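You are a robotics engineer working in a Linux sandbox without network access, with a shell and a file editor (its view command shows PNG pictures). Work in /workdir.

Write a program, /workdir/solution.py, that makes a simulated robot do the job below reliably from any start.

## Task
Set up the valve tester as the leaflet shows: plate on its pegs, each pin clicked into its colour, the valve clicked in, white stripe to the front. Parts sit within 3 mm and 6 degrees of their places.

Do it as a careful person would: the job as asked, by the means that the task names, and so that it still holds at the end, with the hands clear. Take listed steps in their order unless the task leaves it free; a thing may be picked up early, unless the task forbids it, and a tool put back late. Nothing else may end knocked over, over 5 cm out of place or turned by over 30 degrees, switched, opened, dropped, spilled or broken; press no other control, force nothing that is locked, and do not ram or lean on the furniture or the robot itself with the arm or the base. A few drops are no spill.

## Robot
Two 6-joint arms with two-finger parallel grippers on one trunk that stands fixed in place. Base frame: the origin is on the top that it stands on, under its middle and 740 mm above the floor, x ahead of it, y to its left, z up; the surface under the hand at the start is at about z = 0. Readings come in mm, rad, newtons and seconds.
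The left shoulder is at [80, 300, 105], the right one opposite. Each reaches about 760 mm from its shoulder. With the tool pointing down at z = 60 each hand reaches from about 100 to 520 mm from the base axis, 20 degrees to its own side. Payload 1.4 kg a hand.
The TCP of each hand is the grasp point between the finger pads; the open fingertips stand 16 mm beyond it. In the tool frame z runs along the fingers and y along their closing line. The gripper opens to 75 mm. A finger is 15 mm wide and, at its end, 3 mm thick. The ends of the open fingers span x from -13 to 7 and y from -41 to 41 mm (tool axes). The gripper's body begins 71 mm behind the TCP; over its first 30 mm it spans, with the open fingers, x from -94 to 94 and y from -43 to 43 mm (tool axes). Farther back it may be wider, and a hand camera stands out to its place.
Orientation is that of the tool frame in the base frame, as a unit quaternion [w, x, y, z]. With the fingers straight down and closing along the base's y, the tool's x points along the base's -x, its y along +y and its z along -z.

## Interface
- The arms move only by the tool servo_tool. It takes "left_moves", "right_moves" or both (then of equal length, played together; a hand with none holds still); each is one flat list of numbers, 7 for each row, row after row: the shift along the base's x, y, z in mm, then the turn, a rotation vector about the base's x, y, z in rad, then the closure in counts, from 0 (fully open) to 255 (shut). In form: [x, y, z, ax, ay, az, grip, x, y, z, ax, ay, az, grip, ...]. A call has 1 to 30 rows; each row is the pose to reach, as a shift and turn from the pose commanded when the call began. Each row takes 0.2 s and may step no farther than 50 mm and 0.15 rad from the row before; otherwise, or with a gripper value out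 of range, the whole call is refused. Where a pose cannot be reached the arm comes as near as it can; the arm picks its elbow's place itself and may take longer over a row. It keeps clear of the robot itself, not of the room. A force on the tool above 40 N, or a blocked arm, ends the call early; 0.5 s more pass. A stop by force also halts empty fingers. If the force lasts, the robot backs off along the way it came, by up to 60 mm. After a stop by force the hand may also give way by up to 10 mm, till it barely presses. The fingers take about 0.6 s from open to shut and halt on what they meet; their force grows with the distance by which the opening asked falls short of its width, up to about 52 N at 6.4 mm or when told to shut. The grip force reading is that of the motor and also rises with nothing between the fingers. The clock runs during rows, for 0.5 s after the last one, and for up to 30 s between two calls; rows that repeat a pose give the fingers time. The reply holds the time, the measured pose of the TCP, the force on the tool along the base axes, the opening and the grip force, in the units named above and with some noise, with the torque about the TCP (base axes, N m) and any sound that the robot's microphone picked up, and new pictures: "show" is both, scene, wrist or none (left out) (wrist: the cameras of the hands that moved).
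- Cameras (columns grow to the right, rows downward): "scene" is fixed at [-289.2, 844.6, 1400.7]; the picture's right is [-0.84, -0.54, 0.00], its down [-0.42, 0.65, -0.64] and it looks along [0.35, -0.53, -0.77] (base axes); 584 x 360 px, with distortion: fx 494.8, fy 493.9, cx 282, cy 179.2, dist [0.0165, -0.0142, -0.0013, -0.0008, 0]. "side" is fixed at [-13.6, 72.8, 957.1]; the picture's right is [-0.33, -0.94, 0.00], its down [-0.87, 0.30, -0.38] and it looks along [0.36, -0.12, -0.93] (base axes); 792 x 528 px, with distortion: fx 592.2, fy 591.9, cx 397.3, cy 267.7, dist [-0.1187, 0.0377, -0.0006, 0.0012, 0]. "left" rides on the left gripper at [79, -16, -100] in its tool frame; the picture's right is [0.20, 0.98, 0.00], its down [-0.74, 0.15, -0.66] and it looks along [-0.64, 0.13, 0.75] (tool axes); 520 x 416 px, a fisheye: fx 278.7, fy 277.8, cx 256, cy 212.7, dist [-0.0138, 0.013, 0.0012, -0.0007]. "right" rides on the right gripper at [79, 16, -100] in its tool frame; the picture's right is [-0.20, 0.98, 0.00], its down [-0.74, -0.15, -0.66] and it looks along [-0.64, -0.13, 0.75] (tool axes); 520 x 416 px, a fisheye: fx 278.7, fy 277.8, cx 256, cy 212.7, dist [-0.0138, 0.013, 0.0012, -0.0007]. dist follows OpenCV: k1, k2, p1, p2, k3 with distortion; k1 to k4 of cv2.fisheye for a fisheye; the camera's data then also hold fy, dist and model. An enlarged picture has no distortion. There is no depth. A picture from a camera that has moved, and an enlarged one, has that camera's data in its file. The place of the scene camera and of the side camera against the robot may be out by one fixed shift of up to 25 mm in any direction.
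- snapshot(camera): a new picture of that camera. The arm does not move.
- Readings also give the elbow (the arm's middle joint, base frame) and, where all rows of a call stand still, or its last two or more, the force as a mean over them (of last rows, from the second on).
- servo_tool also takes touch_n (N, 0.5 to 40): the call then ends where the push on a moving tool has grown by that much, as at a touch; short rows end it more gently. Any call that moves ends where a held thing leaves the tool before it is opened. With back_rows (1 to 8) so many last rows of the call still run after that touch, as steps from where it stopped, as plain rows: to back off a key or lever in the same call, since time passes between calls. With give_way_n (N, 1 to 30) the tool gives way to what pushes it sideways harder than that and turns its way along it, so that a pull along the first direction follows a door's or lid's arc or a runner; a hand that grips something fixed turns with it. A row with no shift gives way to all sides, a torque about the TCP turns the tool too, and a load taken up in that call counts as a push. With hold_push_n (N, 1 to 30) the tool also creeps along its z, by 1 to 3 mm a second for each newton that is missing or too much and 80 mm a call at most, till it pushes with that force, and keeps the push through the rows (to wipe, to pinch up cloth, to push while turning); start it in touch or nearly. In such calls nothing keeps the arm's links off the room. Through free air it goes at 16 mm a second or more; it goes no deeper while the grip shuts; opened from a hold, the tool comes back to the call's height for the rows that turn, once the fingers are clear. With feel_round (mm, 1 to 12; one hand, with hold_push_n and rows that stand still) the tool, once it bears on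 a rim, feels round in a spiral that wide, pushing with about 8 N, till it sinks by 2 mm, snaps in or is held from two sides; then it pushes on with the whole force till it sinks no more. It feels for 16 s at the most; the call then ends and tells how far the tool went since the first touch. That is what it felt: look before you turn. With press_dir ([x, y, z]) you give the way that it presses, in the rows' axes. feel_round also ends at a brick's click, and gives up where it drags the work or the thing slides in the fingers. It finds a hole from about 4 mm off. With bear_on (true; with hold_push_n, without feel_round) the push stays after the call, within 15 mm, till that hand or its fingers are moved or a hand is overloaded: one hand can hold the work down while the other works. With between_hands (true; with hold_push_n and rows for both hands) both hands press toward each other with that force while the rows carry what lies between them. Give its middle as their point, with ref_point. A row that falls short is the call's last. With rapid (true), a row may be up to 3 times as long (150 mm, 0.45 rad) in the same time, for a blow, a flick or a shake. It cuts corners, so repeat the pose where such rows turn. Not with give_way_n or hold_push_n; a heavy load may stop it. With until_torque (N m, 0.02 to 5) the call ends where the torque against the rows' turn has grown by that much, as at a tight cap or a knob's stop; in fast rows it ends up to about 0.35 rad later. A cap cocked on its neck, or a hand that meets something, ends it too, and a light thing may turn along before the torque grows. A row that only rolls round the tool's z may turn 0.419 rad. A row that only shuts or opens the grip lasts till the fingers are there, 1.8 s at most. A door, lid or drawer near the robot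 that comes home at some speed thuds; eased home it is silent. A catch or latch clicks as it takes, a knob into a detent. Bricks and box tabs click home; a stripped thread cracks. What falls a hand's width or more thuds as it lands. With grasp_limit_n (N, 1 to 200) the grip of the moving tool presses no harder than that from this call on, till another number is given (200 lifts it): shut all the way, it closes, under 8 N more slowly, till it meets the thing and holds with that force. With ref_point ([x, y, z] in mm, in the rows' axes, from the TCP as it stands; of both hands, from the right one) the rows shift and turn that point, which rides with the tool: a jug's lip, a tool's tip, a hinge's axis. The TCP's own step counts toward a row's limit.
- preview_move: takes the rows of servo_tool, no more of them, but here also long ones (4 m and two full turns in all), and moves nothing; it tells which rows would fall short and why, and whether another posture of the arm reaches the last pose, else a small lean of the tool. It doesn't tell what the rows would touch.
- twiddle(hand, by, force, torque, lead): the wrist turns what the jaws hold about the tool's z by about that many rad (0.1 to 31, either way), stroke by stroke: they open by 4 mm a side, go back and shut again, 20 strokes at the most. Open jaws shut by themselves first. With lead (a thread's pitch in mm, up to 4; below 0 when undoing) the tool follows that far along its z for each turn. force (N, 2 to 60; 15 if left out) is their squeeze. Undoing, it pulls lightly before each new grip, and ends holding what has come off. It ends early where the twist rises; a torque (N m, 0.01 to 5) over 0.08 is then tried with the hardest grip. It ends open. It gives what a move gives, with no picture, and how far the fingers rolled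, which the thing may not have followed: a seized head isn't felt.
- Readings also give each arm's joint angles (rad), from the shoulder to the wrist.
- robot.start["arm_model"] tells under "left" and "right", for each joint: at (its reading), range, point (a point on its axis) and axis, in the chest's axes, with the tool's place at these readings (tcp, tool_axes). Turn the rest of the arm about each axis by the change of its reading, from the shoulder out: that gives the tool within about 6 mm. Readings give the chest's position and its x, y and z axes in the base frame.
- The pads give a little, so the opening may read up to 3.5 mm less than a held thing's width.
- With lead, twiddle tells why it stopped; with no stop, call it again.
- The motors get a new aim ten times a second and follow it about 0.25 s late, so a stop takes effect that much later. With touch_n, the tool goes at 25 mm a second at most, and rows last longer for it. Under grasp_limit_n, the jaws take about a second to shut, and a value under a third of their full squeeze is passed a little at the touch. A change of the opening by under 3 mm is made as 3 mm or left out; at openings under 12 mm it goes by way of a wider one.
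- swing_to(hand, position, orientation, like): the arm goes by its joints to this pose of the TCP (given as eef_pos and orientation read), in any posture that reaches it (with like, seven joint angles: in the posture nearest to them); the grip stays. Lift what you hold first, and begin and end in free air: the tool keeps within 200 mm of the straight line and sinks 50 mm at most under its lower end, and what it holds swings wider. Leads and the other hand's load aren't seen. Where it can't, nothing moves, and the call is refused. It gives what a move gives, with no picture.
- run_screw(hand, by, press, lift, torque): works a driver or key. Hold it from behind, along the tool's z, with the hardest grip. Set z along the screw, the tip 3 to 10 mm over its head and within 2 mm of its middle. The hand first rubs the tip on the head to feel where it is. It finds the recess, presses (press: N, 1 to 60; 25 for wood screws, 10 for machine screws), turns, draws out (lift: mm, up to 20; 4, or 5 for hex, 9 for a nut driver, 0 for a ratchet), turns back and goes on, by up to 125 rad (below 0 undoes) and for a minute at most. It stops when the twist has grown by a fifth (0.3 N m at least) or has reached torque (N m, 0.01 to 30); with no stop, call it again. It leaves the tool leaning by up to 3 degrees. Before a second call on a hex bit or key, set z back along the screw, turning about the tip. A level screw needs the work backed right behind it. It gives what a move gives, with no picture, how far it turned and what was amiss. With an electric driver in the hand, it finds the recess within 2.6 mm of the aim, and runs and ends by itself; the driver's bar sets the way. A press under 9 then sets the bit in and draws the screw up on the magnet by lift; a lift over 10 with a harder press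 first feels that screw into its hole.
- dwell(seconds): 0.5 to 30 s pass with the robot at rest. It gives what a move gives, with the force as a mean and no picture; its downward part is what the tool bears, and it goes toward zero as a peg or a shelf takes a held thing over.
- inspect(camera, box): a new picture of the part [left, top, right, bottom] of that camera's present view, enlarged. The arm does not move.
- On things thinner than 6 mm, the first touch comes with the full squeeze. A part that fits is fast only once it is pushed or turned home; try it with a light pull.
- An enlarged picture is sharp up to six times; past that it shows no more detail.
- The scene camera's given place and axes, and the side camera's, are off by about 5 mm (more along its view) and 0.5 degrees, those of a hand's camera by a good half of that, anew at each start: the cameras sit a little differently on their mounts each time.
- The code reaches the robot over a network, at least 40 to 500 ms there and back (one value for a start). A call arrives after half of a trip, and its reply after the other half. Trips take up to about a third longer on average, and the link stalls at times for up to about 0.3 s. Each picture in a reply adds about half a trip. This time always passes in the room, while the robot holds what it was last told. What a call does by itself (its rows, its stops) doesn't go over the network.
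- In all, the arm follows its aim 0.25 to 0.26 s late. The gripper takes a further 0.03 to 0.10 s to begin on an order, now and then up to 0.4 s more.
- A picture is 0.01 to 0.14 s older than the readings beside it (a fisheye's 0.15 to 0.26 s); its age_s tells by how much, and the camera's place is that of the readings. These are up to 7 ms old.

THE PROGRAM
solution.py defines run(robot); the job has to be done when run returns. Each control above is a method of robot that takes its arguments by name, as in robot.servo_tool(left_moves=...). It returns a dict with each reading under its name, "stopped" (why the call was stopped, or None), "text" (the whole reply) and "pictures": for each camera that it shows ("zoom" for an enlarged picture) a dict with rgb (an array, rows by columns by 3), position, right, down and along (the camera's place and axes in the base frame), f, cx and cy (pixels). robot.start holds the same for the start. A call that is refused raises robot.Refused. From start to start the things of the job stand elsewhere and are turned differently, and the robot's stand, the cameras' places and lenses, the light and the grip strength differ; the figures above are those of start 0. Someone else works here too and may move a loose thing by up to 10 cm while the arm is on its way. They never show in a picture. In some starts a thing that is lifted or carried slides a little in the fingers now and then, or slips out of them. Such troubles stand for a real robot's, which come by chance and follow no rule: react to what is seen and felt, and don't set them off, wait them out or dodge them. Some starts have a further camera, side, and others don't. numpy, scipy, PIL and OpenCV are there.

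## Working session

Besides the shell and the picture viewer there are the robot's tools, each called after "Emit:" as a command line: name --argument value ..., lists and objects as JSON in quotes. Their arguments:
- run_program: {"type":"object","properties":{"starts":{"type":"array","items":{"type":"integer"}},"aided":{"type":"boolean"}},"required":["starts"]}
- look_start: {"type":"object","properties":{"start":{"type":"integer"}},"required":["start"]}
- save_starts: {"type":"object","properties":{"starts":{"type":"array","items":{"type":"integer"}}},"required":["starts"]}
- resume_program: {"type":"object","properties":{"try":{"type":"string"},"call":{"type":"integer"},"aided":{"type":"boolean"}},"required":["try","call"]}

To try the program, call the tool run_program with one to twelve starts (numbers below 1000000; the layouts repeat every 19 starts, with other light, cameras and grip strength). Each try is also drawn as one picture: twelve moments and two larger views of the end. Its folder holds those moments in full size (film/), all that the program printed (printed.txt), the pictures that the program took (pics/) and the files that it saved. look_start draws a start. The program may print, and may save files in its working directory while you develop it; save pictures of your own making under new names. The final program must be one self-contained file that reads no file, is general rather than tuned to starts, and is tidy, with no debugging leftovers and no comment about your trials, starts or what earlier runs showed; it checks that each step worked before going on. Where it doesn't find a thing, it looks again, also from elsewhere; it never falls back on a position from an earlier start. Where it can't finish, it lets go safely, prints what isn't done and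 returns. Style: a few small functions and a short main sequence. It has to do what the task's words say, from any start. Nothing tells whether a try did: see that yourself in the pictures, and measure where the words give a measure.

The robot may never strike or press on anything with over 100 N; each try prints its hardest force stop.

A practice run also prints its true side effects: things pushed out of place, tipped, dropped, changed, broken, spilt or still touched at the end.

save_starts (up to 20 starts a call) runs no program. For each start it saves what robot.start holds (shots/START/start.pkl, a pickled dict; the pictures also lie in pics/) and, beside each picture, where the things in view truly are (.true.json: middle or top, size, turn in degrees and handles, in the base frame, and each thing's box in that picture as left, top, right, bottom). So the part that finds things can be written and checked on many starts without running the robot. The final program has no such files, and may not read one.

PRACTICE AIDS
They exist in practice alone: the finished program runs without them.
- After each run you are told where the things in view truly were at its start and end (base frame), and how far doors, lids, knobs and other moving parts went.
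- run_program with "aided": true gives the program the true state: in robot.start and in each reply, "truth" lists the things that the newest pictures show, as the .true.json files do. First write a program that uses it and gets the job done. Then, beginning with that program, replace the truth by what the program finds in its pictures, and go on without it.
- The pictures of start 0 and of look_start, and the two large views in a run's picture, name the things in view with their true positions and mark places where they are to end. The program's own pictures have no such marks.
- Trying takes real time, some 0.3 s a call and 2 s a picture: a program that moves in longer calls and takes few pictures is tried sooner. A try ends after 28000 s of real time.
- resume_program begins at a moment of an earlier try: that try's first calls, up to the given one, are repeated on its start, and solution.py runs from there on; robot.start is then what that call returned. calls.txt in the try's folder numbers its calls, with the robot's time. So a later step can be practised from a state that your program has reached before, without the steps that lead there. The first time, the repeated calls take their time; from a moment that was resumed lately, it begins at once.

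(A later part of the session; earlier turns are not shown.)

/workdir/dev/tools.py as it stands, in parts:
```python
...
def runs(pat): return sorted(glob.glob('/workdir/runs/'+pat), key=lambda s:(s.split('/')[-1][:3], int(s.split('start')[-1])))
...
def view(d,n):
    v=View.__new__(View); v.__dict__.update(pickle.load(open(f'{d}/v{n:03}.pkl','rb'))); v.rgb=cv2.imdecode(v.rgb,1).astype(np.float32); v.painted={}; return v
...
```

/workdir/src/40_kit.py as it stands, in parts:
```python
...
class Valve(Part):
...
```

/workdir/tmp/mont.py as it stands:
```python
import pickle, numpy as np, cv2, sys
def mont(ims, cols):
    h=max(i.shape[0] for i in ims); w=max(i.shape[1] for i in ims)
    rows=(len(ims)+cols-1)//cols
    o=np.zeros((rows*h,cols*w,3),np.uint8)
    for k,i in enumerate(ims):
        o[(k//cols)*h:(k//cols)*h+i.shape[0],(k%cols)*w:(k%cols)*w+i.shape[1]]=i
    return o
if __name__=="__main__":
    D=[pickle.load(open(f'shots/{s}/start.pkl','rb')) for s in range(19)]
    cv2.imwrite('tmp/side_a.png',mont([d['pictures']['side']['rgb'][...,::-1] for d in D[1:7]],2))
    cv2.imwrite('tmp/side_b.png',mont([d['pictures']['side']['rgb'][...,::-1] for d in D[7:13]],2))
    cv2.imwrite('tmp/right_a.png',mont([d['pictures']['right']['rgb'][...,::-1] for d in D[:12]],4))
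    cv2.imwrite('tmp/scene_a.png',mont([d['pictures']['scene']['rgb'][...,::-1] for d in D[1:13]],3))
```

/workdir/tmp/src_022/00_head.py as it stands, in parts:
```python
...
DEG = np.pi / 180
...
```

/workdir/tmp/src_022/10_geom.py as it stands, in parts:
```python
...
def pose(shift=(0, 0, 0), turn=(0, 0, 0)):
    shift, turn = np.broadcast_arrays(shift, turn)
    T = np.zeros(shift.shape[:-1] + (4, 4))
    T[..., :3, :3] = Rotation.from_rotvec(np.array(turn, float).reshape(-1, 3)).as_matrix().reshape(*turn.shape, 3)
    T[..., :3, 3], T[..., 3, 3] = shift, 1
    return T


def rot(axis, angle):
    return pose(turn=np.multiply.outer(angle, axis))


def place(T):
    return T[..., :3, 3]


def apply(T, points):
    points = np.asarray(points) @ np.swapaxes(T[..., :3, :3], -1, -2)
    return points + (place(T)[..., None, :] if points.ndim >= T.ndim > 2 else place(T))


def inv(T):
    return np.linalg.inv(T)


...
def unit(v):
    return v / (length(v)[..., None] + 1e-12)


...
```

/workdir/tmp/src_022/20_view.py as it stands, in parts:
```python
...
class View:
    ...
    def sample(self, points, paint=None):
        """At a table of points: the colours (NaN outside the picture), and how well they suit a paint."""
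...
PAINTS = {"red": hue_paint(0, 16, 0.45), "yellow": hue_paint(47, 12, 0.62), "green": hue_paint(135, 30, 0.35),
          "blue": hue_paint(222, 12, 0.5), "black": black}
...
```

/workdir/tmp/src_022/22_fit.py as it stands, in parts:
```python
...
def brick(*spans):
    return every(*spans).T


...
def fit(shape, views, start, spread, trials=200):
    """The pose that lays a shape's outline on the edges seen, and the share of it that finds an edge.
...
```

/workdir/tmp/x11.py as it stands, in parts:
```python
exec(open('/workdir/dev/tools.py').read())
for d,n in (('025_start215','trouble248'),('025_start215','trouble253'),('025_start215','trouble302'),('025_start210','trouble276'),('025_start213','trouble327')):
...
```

```bash
cd /workdir && export OMP_NUM_THREADS=1 && cat > tmp/a1.py <<'E'
exec(open('dev/tools.py').read())
d='runs/025_start219'
ims=[]
for n in (147,148,153,154,167,168,169,170,171,172,175,176):
    v=view(d,n); im=v.rgb.astype(np.uint8)[...,::-1].copy(); im=cv2.resize(im,(420,420)); cv2.putText(im,str(n),(5,20),0,.7,(0,255,255),2); ims.append(im)
cv2.imwrite('tmp/m.png',np.vstack([np.hstack(ims[i:i+4]) for i in (0,4,8)]))
E
python3 tmp/a1.py
```

```text
(no output)
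```

View /workdir/tmp/m.png

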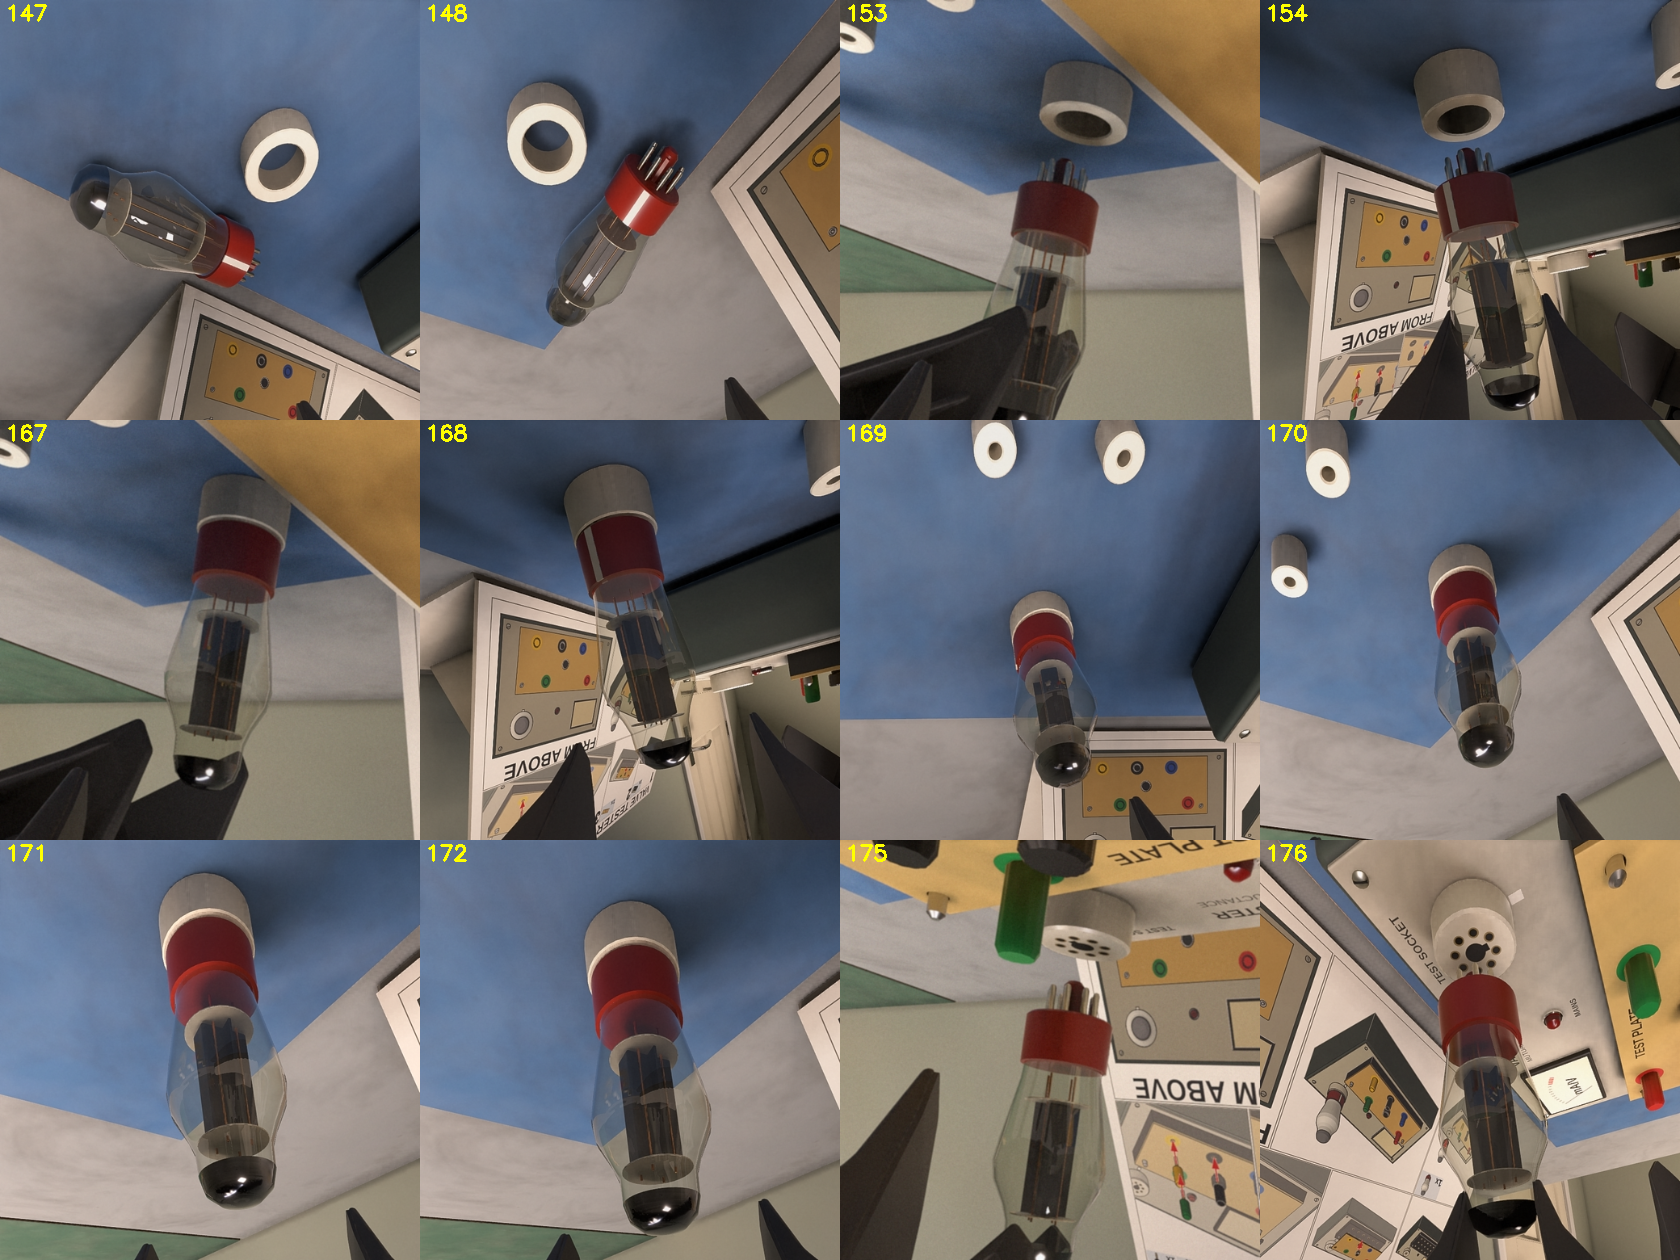

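```bash
cd /workdir && export OMP_NUM_THREADS=1 && cat > tmp/a2.py <<'E'
exec(open('dev/tools.py').read())
import re
rows=[]
for d in runs('02[1-5]_*'):
    if not os.path.exists(d+'/out.txt'): continue
    for m in re.finditer(r'STUDY valve v(\d+) (\S+) \[([^\]]*)\] z-axis \[([^\]]*)\] hd (\S+)',open(d+'/out.txt').read()):
        n=int(m[1]); p=np.array(m[3].split(),float); z=np.array(m[4].split(),float); hd=float(m[5])
        if z[2]<70 or float(m[2])<.37: continue
        T=pose(p,Z*hd*DEG)
        out=[]
        for k in (n,n+1):
            v=view(d,k)
            T1,sc=fit(Valve.shape,[v],T,(3,3,2,.04,.04,0))
            turned=T1@rot(Z,np.arange(-180,180)*DEG)
            face=-unit(apply(inv(turned),place(v.camera))[:,:2])[:,0]
            s=v.sample(apply(turned,brick((-16,),(0,),(6,10,14))),pale)[1].mean(1)
            s=gaussian_filter(s,3,mode='wrap')*(face>.3)
            i=s.argmax(); s2=s.copy(); s2[max(0,i-20):i+20]=0; j=s2.argmax()
            out.append(f'v{k} face0 {face[180]:5.2f} best {i-180:4} {s[i]:.2f} f{face[i]:.2f} | 2nd {j-180:4} {s2[j]:.2f} f{face[j]:.2f}')
        print(d[-12:],f'hd {hd:5.0f}',' || '.join(out))
E
python3 tmp/a2.py
```

```text
021_start171 hd    25 v131 face0  0.76 best    0 0.96 f0.76 | 2nd -112 0.67 f0.31 || v132 face0  0.94 best    1 0.95 f0.95 | 2nd  -50 0.87 f0.35
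021_start171 hd    28 v137 face0  1.00 best    0 0.96 f1.00 | 2nd   73 0.79 f0.31 || v138 face0  0.55 best    0 0.95 f0.55 | 2nd -129 0.67 f0.30
021_start172 hd    23 v213 face0  0.78 best    1 0.97 f0.77 | 2nd -110 0.73 f0.32 || v214 face0  0.93 best    1 0.96 f0.94 | 2nd   93 0.92 f0.31
021_start178 hd    27 v114 face0  0.98 best    0 0.96 f0.98 | 2nd  -85 0.94 f0.30 || v115 face0  0.86 best   -1 0.96 f0.85 | 2nd  103 0.96 f0.31
021_start181 hd    25 v174 face0  0.91 best    0 0.94 f0.91 | 2nd  -96 0.70 f0.32 || v175 face0  0.96 best    0 0.96 f0.96 | 2nd  -55 0.85 f0.31
021_start182 hd    26 v132 face0  0.76 best    1 0.97 f0.75 | 2nd -113 0.83 f0.30 || v133 face0  0.95 best    1 0.97 f0.95 | 2nd  -52 0.90 f0.33
021_start183 hd    24 v124 face0  0.99 best    0 0.97 f0.99 | 2nd  -82 0.90 f0.30 || v125 face0  0.81 best   -1 0.98 f0.80 | 2nd  102 0.94 f0.40
021_start185 hd    24 v135 face0  0.91 best    0 0.96 f0.91 | 2nd  -96 0.76 f0.31 || v136 face0  0.82 best   -1 0.96 f0.81 | 2nd  107 0.92 f0.30
021_start187 hd    24 v129 face0  0.78 best    0 0.97 f0.78 | 2nd   33 0.90 f0.31 || v130 face0  0.94 best    2 0.97 f0.96 | 2nd   90 0.91 f0.33
021_start188 hd    24 v127 face0  0.91 best    0 0.97 f0.91 | 2nd   47 0.85 f0.31 || v128 face0  0.83 best    1 0.97 f0.83 | 2nd  103 0.96 f0.36
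022_start171 hd    25 v136 face0  0.76 best    0 0.95 f0.76 | 2nd -112 0.72 f0.31 || v137 face0  0.95 best    0 0.94 f0.95 | 2nd  -52 0.88 f0.33
022_start191 hd    23 v150 face0  0.78 best    1 0.97 f0.77 | 2nd   33 0.79 f0.31 || v151 face0  0.93 best    1 0.95 f0.94 | 2nd  -51 0.78 f0.31
022_start191 hd    74 v166 face0  0.24 best  -65 0.90 f0.98 | 2nd  -45 0.57 f0.86 || v167 face0  0.80 best    1 0.68 f0.79 | 2nd  -62 0.60 f0.91
022_start192 hd    25 v145 face0  0.76 best    1 0.95 f0.75 | 2nd -112 0.70 f0.31 || v146 face0  0.94 best    1 0.95 f0.95 | 2nd  -52 0.89 f0.32
022_start193 hd    24 v116 face0  0.79 best    1 0.95 f0.77 | 2nd -110 0.72 f0.31 || v117 face0  0.94 best    0 0.95 f0.94 | 2nd  -53 0.81 f0.31
022_start194 hd    26 v109 face0  0.90 best    1 0.96 f0.89 | 2nd  -98 0.85 f0.31 || v110 face0  0.85 best    0 0.97 f0.85 | 2nd  101 0.97 f0.35
022_start196 hd    25 v117 face0  0.90 best    1 0.97 f0.89 | 2nd  -98 0.91 f0.31 || v118 face0  0.95 best    0 0.97 f0.95 | 2nd  -53 0.91 f0.32
022_start199 hd    24 v153 face0  0.78 best    2 0.95 f0.76 | 2nd -111 0.83 f0.30 || v154 face0  0.94 best    2 0.95 f0.95 | 2nd  -52 0.94 f0.31
022_start200 hd    25 v166 face0  0.90 best    0 0.96 f0.90 | 2nd   47 0.88 f0.30 || v167 face0  0.95 best    1 0.96 f0.96 | 2nd   88 0.89 f0.35
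022_start203 hd    26 v113 face0  0.90 best    0 0.95 f0.90 | 2nd  -98 0.69 f0.30 || v114 face0  0.84 best    1 0.95 f0.85 | 2nd  103 0.90 f0.34
022_start205 hd    23 v116 face0  0.78 best    1 0.96 f0.77 | 2nd -111 0.81 f0.30 || v117 face0  0.94 best    0 0.95 f0.94 | 2nd  -52 0.93 f0.32
022_start208 hd    24 v143 face0  0.92 best    0 0.96 f0.92 | 2nd  -96 0.86 f0.30 || v144 face0  0.94 best    0 0.96 f0.94 | 2nd  -52 0.92 f0.31
022_start214 hd    25 v95 face0  0.98 best    0 0.96 f0.98 | 2nd  -82 0.81 f0.31 || v96 face0  0.61 best   -1 0.99 f0.63 | 2nd   20 0.87 f0.30
024_start191 hd    46 v21 face0  0.87 best    1 0.97 f0.86 | 2nd   43 0.72 f0.30 || v22 face0  0.01 best  -18 0.79 f0.32 | 2nd -162 0.71 f0.30
024_start191 hd    42 v26 face0  0.96 best    1 0.95 f0.96 | 2nd  -55 0.87 f0.31 || v27 face0  0.75 best    1 0.97 f0.74 | 2nd   30 0.86 f0.32
025_start209 hd    24 v133 face0  0.78 best    2 0.96 f0.75 | 2nd -111 0.81 f0.31 || v134 face0  0.94 best    2 0.96 f0.95 | 2nd  -49 0.92 f0.35
025_start210 hd    23 v163 face0  0.79 best    1 0.95 f0.78 | 2nd -110 0.69 f0.31 || v164 face0  0.93 best    1 0.95 f0.94 | 2nd  -51 0.88 f0.31
025_start211 hd    25 v141 face0  0.77 best    1 0.99 f0.76 | 2nd -112 0.85 f0.30 || v142 face0  0.94 best    0 0.98 f0.94 | 2nd  -53 0.87 f0.30
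025_start212 hd    23 v156 face0  0.99 best    2 0.96 f1.00 | 2nd  -65 0.91 f0.31 || v157 face0  0.62 best    2 0.99 f0.59 | 2nd -124 0.74 f0.31
025_start213 hd    25 v110 face0  0.91 best    1 0.95 f0.90 | 2nd   47 0.80 f0.31 || v111 face0  0.84 best    1 0.96 f0.85 | 2nd  -39 0.79 f0.31
025_start215 hd    26 v110 face0  0.89 best    0 0.97 f0.89 | 2nd -100 0.91 f0.30 || v111 face0  0.95 best    0 0.97 f0.95 | 2nd  -51 0.91 f0.34
025_start217 hd    23 v89 face0  0.78 best    1 0.98 f0.77 | 2nd   34 0.89 f0.30 || v90 face0  0.93 best    2 0.97 f0.95 | 2nd  -48 0.90 f0.36
025_start218 hd    25 v112 face0  0.77 best    1 0.97 f0.76 | 2nd -112 0.76 f0.31 || v113 face0  0.95 best    1 0.97 f0.95 | 2nd  -53 0.91 f0.32
025_start219 hd    25 v138 face0  0.91 best    0 0.97 f0.91 | 2nd  -97 0.77 f0.31 || v139 face0  0.95 best    1 0.96 f0.95 | 2nd  -51 0.85 f0.35
025_start219 hd  -116 v169 face0 -0.69 best   66 0.87 f0.38 | 2nd -154 0.65 f0.30 || v170 face0  0.32 best  143 0.84 f0.32 | 2nd    1 0.67 f0.33
025_start219 hd  -117 v207 face0 -0.66 best   63 0.65 f0.36 | 2nd -156 0.62 f0.30 || v208 face0  0.31 best  144 0.70 f0.31 | 2nd    3 0.62 f0.36
025_start220 hd    28 v128 face0  0.73 best    3 0.98 f0.69 | 2nd -115 0.89 f0.31 || v129 face0  0.96 best    2 0.97 f0.97 | 2nd  -55 0.97 f0.33
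025_start221 hd    23 v123 face0  0.92 best    0 0.95 f0.92 | 2nd   49 0.75 f0.31 || v124 face0  0.80 best    1 0.96 f0.81 | 2nd  106 0.89 f0.35
```

```bash
cd /workdir && export OMP_NUM_THREADS=1 && python3 - <<'E'
s=open('tmp/a2.py').read()
s=s.replace("""            s=v.sample(apply(turned,brick((-16,),(0,),(6,10,14))),pale)[1].mean(1)
            s=gaussian_filter(s,3,mode='wrap')*(face>.3)
""","""            line=apply(turned,brick((-16,),(0,),(6,10,14)))
            s,r=(v.sample(line,p)[1].mean(1) for p in (pale,PAINTS['red']))
            s=gaussian_filter(s*np.minimum(np.roll(r,14),np.roll(r,-14))*(face>.3),3,mode='wrap')
""")
open('tmp/a2.py','w').write(s)
E
python3 tmp/a2.py
```

```text
021_start171 hd    25 v131 face0  0.76 best    0 0.95 f0.76 | 2nd   32 0.01 f0.31 || v132 face0  0.94 best    1 0.95 f0.95 | 2nd   82 0.00 f0.46
021_start171 hd    28 v137 face0  1.00 best    0 0.96 f1.00 | 2nd   64 0.00 f0.46 || v138 face0  0.55 best   -3 0.37 f0.59 | 2nd -118 0.00 f0.48
021_start172 hd    23 v213 face0  0.78 best    1 0.96 f0.77 | 2nd   33 0.01 f0.32 || v214 face0  0.93 best    1 0.96 f0.94 | 2nd   79 0.00 f0.53
021_start178 hd    27 v114 face0  0.98 best    0 0.96 f0.98 | 2nd   58 0.01 f0.33 || v115 face0  0.86 best   -1 0.96 f0.85 | 2nd  -41 0.00 f0.31
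021_start181 hd    25 v174 face0  0.91 best    0 0.94 f0.91 | 2nd  -85 0.00 f0.49 || v175 face0  0.96 best    0 0.96 f0.96 | 2nd  -51 0.00 f0.37
021_start182 hd    26 v132 face0  0.76 best    1 0.95 f0.75 | 2nd   25 0.00 f0.41 || v133 face0  0.95 best    1 0.96 f0.95 | 2nd  -37 0.00 f0.57
021_start183 hd    24 v124 face0  0.99 best    0 0.97 f0.99 | 2nd  -67 0.00 f0.54 || v125 face0  0.81 best   -1 0.94 f0.80 | 2nd  -35 0.02 f0.33
021_start185 hd    24 v135 face0  0.91 best    0 0.95 f0.91 | 2nd   48 0.01 f0.30 || v136 face0  0.82 best   -1 0.95 f0.81 | 2nd  -37 0.03 f0.32
021_start187 hd    24 v129 face0  0.78 best    0 0.92 f0.78 | 2nd  -95 0.00 f0.56 || v130 face0  0.94 best    2 0.96 f0.96 | 2nd  -19 0.00 f0.79
021_start188 hd    24 v127 face0  0.91 best    0 0.96 f0.91 | 2nd  -82 0.00 f0.54 || v128 face0  0.83 best    1 0.94 f0.83 | 2nd  -20 0.00 f0.58
022_start171 hd    25 v136 face0  0.76 best    0 0.95 f0.76 | 2nd  -95 0.00 f0.58 || v137 face0  0.95 best    0 0.94 f0.95 | 2nd  -36 0.00 f0.58
022_start191 hd    23 v150 face0  0.78 best    0 0.94 f0.78 | 2nd -101 0.00 f0.47 || v151 face0  0.93 best    1 0.95 f0.94 | 2nd  -51 0.00 f0.31
022_start191 hd    74 v166 face0  0.24 best -139 0.05 f0.45 | 2nd   -6 0.05 f0.34 || v167 face0  0.80 best    1 0.46 f0.79 | 2nd  -61 0.26 f0.91
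022_start192 hd    25 v145 face0  0.76 best    1 0.94 f0.75 | 2nd   32 0.00 f0.31 || v146 face0  0.94 best    1 0.95 f0.95 | 2nd  -36 0.00 f0.57
022_start193 hd    24 v116 face0  0.79 best    1 0.95 f0.77 | 2nd   27 0.00 f0.42 || v117 face0  0.94 best    0 0.95 f0.94 | 2nd  -52 0.01 f0.32
022_start194 hd    26 v109 face0  0.90 best    1 0.96 f0.89 | 2nd   42 0.00 f0.38 || v110 face0  0.85 best    0 0.96 f0.85 | 2nd  -36 0.00 f0.38
022_start196 hd    25 v117 face0  0.90 best    1 0.96 f0.89 | 2nd  -81 0.00 f0.57 || v118 face0  0.95 best    0 0.96 f0.95 | 2nd  -53 0.01 f0.32
022_start199 hd    24 v153 face0  0.78 best    2 0.95 f0.76 | 2nd  -91 0.00 f0.61 || v154 face0  0.94 best    2 0.95 f0.95 | 2nd  -35 0.00 f0.57
022_start200 hd    25 v166 face0  0.90 best    0 0.96 f0.90 | 2nd  -81 0.00 f0.56 || v167 face0  0.95 best    1 0.96 f0.96 | 2nd  -53 0.00 f0.32
022_start203 hd    26 v113 face0  0.90 best    0 0.95 f0.90 | 2nd  -83 0.00 f0.54 || v114 face0  0.84 best    1 0.95 f0.85 | 2nd  -24 0.00 f0.55
022_start205 hd    23 v116 face0  0.78 best    1 0.96 f0.77 | 2nd   33 0.01 f0.32 || v117 face0  0.94 best    0 0.95 f0.94 | 2nd  -51 0.03 f0.33
022_start208 hd    24 v143 face0  0.92 best    0 0.96 f0.92 | 2nd   47 0.01 f0.33 || v144 face0  0.94 best    0 0.96 f0.94 | 2nd   91 0.00 f0.32
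022_start214 hd    25 v95 face0  0.98 best    0 0.96 f0.98 | 2nd   62 0.00 f0.31 || v96 face0  0.61 best   -3 0.39 f0.65 | 2nd -124 0.00 f0.31
024_start191 hd    46 v21 face0  0.87 best    1 0.97 f0.86 | 2nd   41 0.01 f0.34 || v22 face0  0.01 best  -19 0.01 f0.33 | 2nd -162 0.00 f0.30
024_start191 hd    42 v26 face0  0.96 best    1 0.95 f0.96 | 2nd  -40 0.00 f0.55 || v27 face0  0.75 best   -1 0.87 f0.76 | 2nd -113 0.00 f0.32
025_start209 hd    24 v133 face0  0.78 best    2 0.95 f0.75 | 2nd   33 0.00 f0.31 || v134 face0  0.94 best    2 0.96 f0.95 | 2nd  -36 0.00 f0.55
025_start210 hd    23 v163 face0  0.79 best    1 0.95 f0.78 | 2nd  -95 0.00 f0.55 || v164 face0  0.93 best    1 0.95 f0.94 | 2nd   82 0.00 f0.48
025_start211 hd    25 v141 face0  0.77 best    1 0.91 f0.76 | 2nd   22 0.00 f0.47 || v142 face0  0.94 best    0 0.97 f0.94 | 2nd  -53 0.01 f0.30
025_start212 hd    23 v156 face0  0.99 best    2 0.96 f1.00 | 2nd  -64 0.00 f0.33 || v157 face0  0.62 best    0 0.26 f0.62 | 2nd   20 0.00 f0.31
025_start213 hd    25 v110 face0  0.91 best    1 0.95 f0.90 | 2nd  -96 0.00 f0.32 || v111 face0  0.84 best    1 0.96 f0.85 | 2nd  -26 0.00 f0.52
025_start215 hd    26 v110 face0  0.89 best    0 0.96 f0.89 | 2nd   42 0.01 f0.35 || v111 face0  0.95 best    0 0.97 f0.95 | 2nd   90 0.01 f0.32
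025_start217 hd    23 v89 face0  0.78 best    1 0.94 f0.77 | 2nd   34 0.00 f0.30 || v90 face0  0.93 best    1 0.96 f0.94 | 2nd   21 0.00 f1.00
025_start218 hd    25 v112 face0  0.77 best    1 0.95 f0.76 | 2nd   24 0.00 f0.44 || v113 face0  0.95 best    0 0.96 f0.95 | 2nd  -53 0.00 f0.32
025_start219 hd    25 v138 face0  0.91 best    0 0.96 f0.91 | 2nd  -83 0.00 f0.53 || v139 face0  0.95 best    1 0.96 f0.95 | 2nd  -40 0.00 f0.52
025_start219 hd  -116 v169 face0 -0.69 best -155 0.00 f0.32 | 2nd   81 0.00 f0.61 || v170 face0  0.32 best -180 0.00 f-0.32 | 2nd -180 0.00 f-0.32
025_start219 hd  -117 v207 face0 -0.66 best -159 0.00 f0.35 | 2nd -180 0.00 f0.66 || v208 face0  0.31 best  144 0.00 f0.31 | 2nd  123 0.00 f0.63
025_start220 hd    28 v128 face0  0.73 best    3 0.82 f0.69 | 2nd   24 0.00 f0.39 || v129 face0  0.96 best    2 0.96 f0.97 | 2nd   88 0.01 f0.31
025_start221 hd    23 v123 face0  0.92 best    0 0.95 f0.92 | 2nd  -91 0.00 f0.38 || v124 face0  0.80 best    1 0.95 f0.81 | 2nd  -24 0.00 f0.49
```

```bash
cd /workdir && export OMP_NUM_THREADS=1 && cat tmp/edh.py && cp -r src tmp/src_025 && grep -n "TROUBLE\|NOT HOME\|GAVE\|=====" runs/025_start212/out.txt runs/025_start215/out.txt runs/025_start216/out.txt runs/025_start221/out.txt runs/025_start210/out.txt | cut -c1-200; ls runs/025_start21[256]/*.pkl runs/025_start210/*.pkl | grep -v "/v[0-9]"| tr '\n' ' '
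```

```text
def sub(f,a,b):
    s=open(f).read(); assert s.count(a)==1,(f,a,s.count(a)); open(f,'w').write(s.replace(a,b))
A,K,B,P,S,M=('src/30_arm.py','src/40_kit.py','src/60_bench.py','src/70_plan.py','src/80_skills.py','src/90_main.py')
runs/025_start212/out.txt:15:[43 95s] ===== plate
runs/025_start212/out.txt:43:[86 192s] ===== blue pin
runs/025_start212/out.txt:67:[140 290s] ===== red pin
runs/025_start212/out.txt:90:[206 386s] ===== yellow pin
runs/025_start212/out.txt:112:[257 472s] ===== green pin
runs/025_start212/out.txt:133:[315 559s] ===== black pin
runs/025_start212/out.txt:144:[337 595s] TROUBLE the black pin is not where it was
runs/025_start212/out.txt:184:[429 770s] NOT HOME  [-1.   2.2 -0.4 -0.3 -0.2 -0. ]
runs/025_start212/out.txt:198:[473 908s] TROUBLE the black pin is not to be seen
runs/025_start212/out.txt:214:[517 1046s] TROUBLE the black pin is not to be seen
runs/025_start212/out.txt:228:[556 1161s] TROUBLE the black pin is not to be seen
runs/025_start212/out.txt:229:[556 1161s] GAVE UP black pin
runs/025_start212/out.txt:231:[558 1170s] ===== valve
runs/025_start215/out.txt:16:[43 103s] ===== plate
runs/025_start215/out.txt:40:[85 206s] ===== blue pin
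runs/025_start215/out.txt:76:[168 391s] NOT HOME  [-0.1  1.1  9.3  0.4  0.2 -0. ]
runs/025_start215/out.txt:98:[216 490s] ===== red pin
runs/025_start215/out.txt:109:[248 553s] TROUBLE no free way for the right arm
runs/025_start215/out.txt:112:[253 564s] TROUBLE no free way for the right arm
runs/025_start215/out.txt:115:[258 576s] TROUBLE no free way for the right arm
runs/025_start215/out.txt:130:[302 656s] TROUBLE no free way for the right arm
runs/025_start215/out.txt:133:[307 667s] TROUBLE no free way for the right arm
runs/025_start215/out.txt:134:[307 667s] GAVE UP red pin
runs/025_start215/out.txt:141:[323 703s] ===== yellow pin
runs/025_start215/out.txt:163:[373 790s] ===== green pin
runs/025_start215/out.txt:187:[425 881s] ===== black pin
runs/025_start215/out.txt:211:[492 987s] ===== valve
runs/025_start216/out.txt:16:[44 88s] ===== plate
runs/025_start216/out.txt:23:[69 133s] TROUBLE the plate is not where it was
runs/025_start216/out.txt:29:[81 155s] TROUBLE the left camera has nowhere to look from
runs/025_start216/out.txt:31:[83 174s] TROUBLE the left camera has nowhere to look from
runs/025_start216/out.txt:33:[85 176s] TROUBLE the left camera has nowhere to look from
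runs/025_start216/out.txt:35:[87 178s] TROUBLE the left camera has nowhere to look from
runs/025_start216/out.txt:36:[87 178s] GAVE UP plate
runs/025_start216/out.txt:38:[89 180s] TROUBLE plate
runs/025_start221/out.txt:16:[43 87s] ===== plate
runs/025_start221/out.txt:46:[91 176s] ===== blue pin
runs/025_start221/out.txt:76:[143 267s] NOT HOME  [-0.6  1.8  6.6  1.1  0.7 -0.1]
runs/025_start221/out.txt:99:[205 353s] ===== red pin
runs/025_start221/out.txt:127:[273 432s] ===== yellow pin
runs/025_start221/out.txt:149:[327 503s] ===== green pin
runs/025_start221/out.txt:179:[402 590s] ===== black pin
runs/025_start221/out.txt:234:[530 748s] ===== valve
runs/025_start210/out.txt:15:[43 92s] ===== plate
runs/025_start210/out.txt:41:[86 189s] ===== blue pin
runs/025_start210/out.txt:77:[177 364s] NOT HOME  [-0.3  0.2  6.5  0.2 -0.8 -0.1]
runs/025_start210/out.txt:100:[236 460s] ===== red pin
runs/025_start210/out.txt:111:[276 514s] TROUBLE no free way for the right arm
runs/025_start210/out.txt:133:[325 579s] ===== yellow pin
runs/025_start210/out.txt:168:[445 729s] NOT HOME  [ 1.8  1.7  7.9  0.5  0.2 -0.1]
runs/025_start210/out.txt:192:[503 824s] ===== green pin
runs/025_start210/out.txt:236:[651 1009s] NOT HOME  [-0.2  2.2  8.6  0.7  1.  -0.1]
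runs/025_start210/out.txt:261:[705 1091s] ===== black pin
runs/025_start210/out.txt:289:[789 1191s] ===== valve
runs/025_start210/cal.pkl runs/025_start210/fits.pkl runs/025_start210/plan134.pkl runs/025_start210/plan183.pkl runs/025_start210/plan241.pkl runs/025_start210/plan331.pkl runs/025_start210/plan368.pkl runs/025_start210/plan452.pkl runs/025_start210/plan48.pkl runs/025_start210/plan509.pkl runs/025_start210/plan547.pkl runs/025_start210/plan658.pkl runs/025_start210/plan711.pkl runs/025_start210/plan795.pkl runs/025_start210/plan92.pkl runs/025_start210/start.pkl runs/025_start210/trouble276.pkl runs/025_start212/cal.pkl runs/025_start212/fits.pkl runs/025_start212/plan146.pkl runs/025_start212/plan212.pkl runs/025_start212/plan263.pkl runs/025_start212/plan321.pkl runs/025_start212/plan354.pkl runs/025_start212/plan386.pkl runs/025_start212/plan48.pkl runs/025_start212/plan562.pkl runs/025_start212/plan91.pkl runs/025_start212/start.pkl runs/025_start212/trouble337.pkl runs/025_start212/trouble473.pkl runs/025_start212/trouble517.pkl runs/025_start212/trouble556.pkl runs/025_start215/cal.pkl runs/025_start215/fits.pkl runs/025_start215/plan127.pkl runs/025_start215/plan174.pkl runs/025_start215/plan221.pkl runs/025_start215/plan276.pkl runs/025_start215/plan328.pkl runs/025_start215/plan379.pkl runs/025_start215/plan431.pkl runs/025_start215/plan48.pkl runs/025_start215/plan498.pkl runs/025_start215/plan90.pkl runs/025_start215/start.pkl runs/025_start215/trouble248.pkl runs/025_start215/trouble253.pkl runs/025_start215/trouble258.pkl runs/025_start215/trouble302.pkl runs/025_start215/trouble307.pkl runs/025_start216/cal.pkl runs/025_start216/fits.pkl runs/025_start216/plan49.pkl runs/025_start216/start.pkl runs/025_start216/trouble69.pkl runs/025_start216/trouble81.pkl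 runs/025_start216/trouble83.pkl runs/025_start216/trouble85.pkl runs/025_start216/trouble87.pkl runs/025_start216/trouble89.pkl 
```

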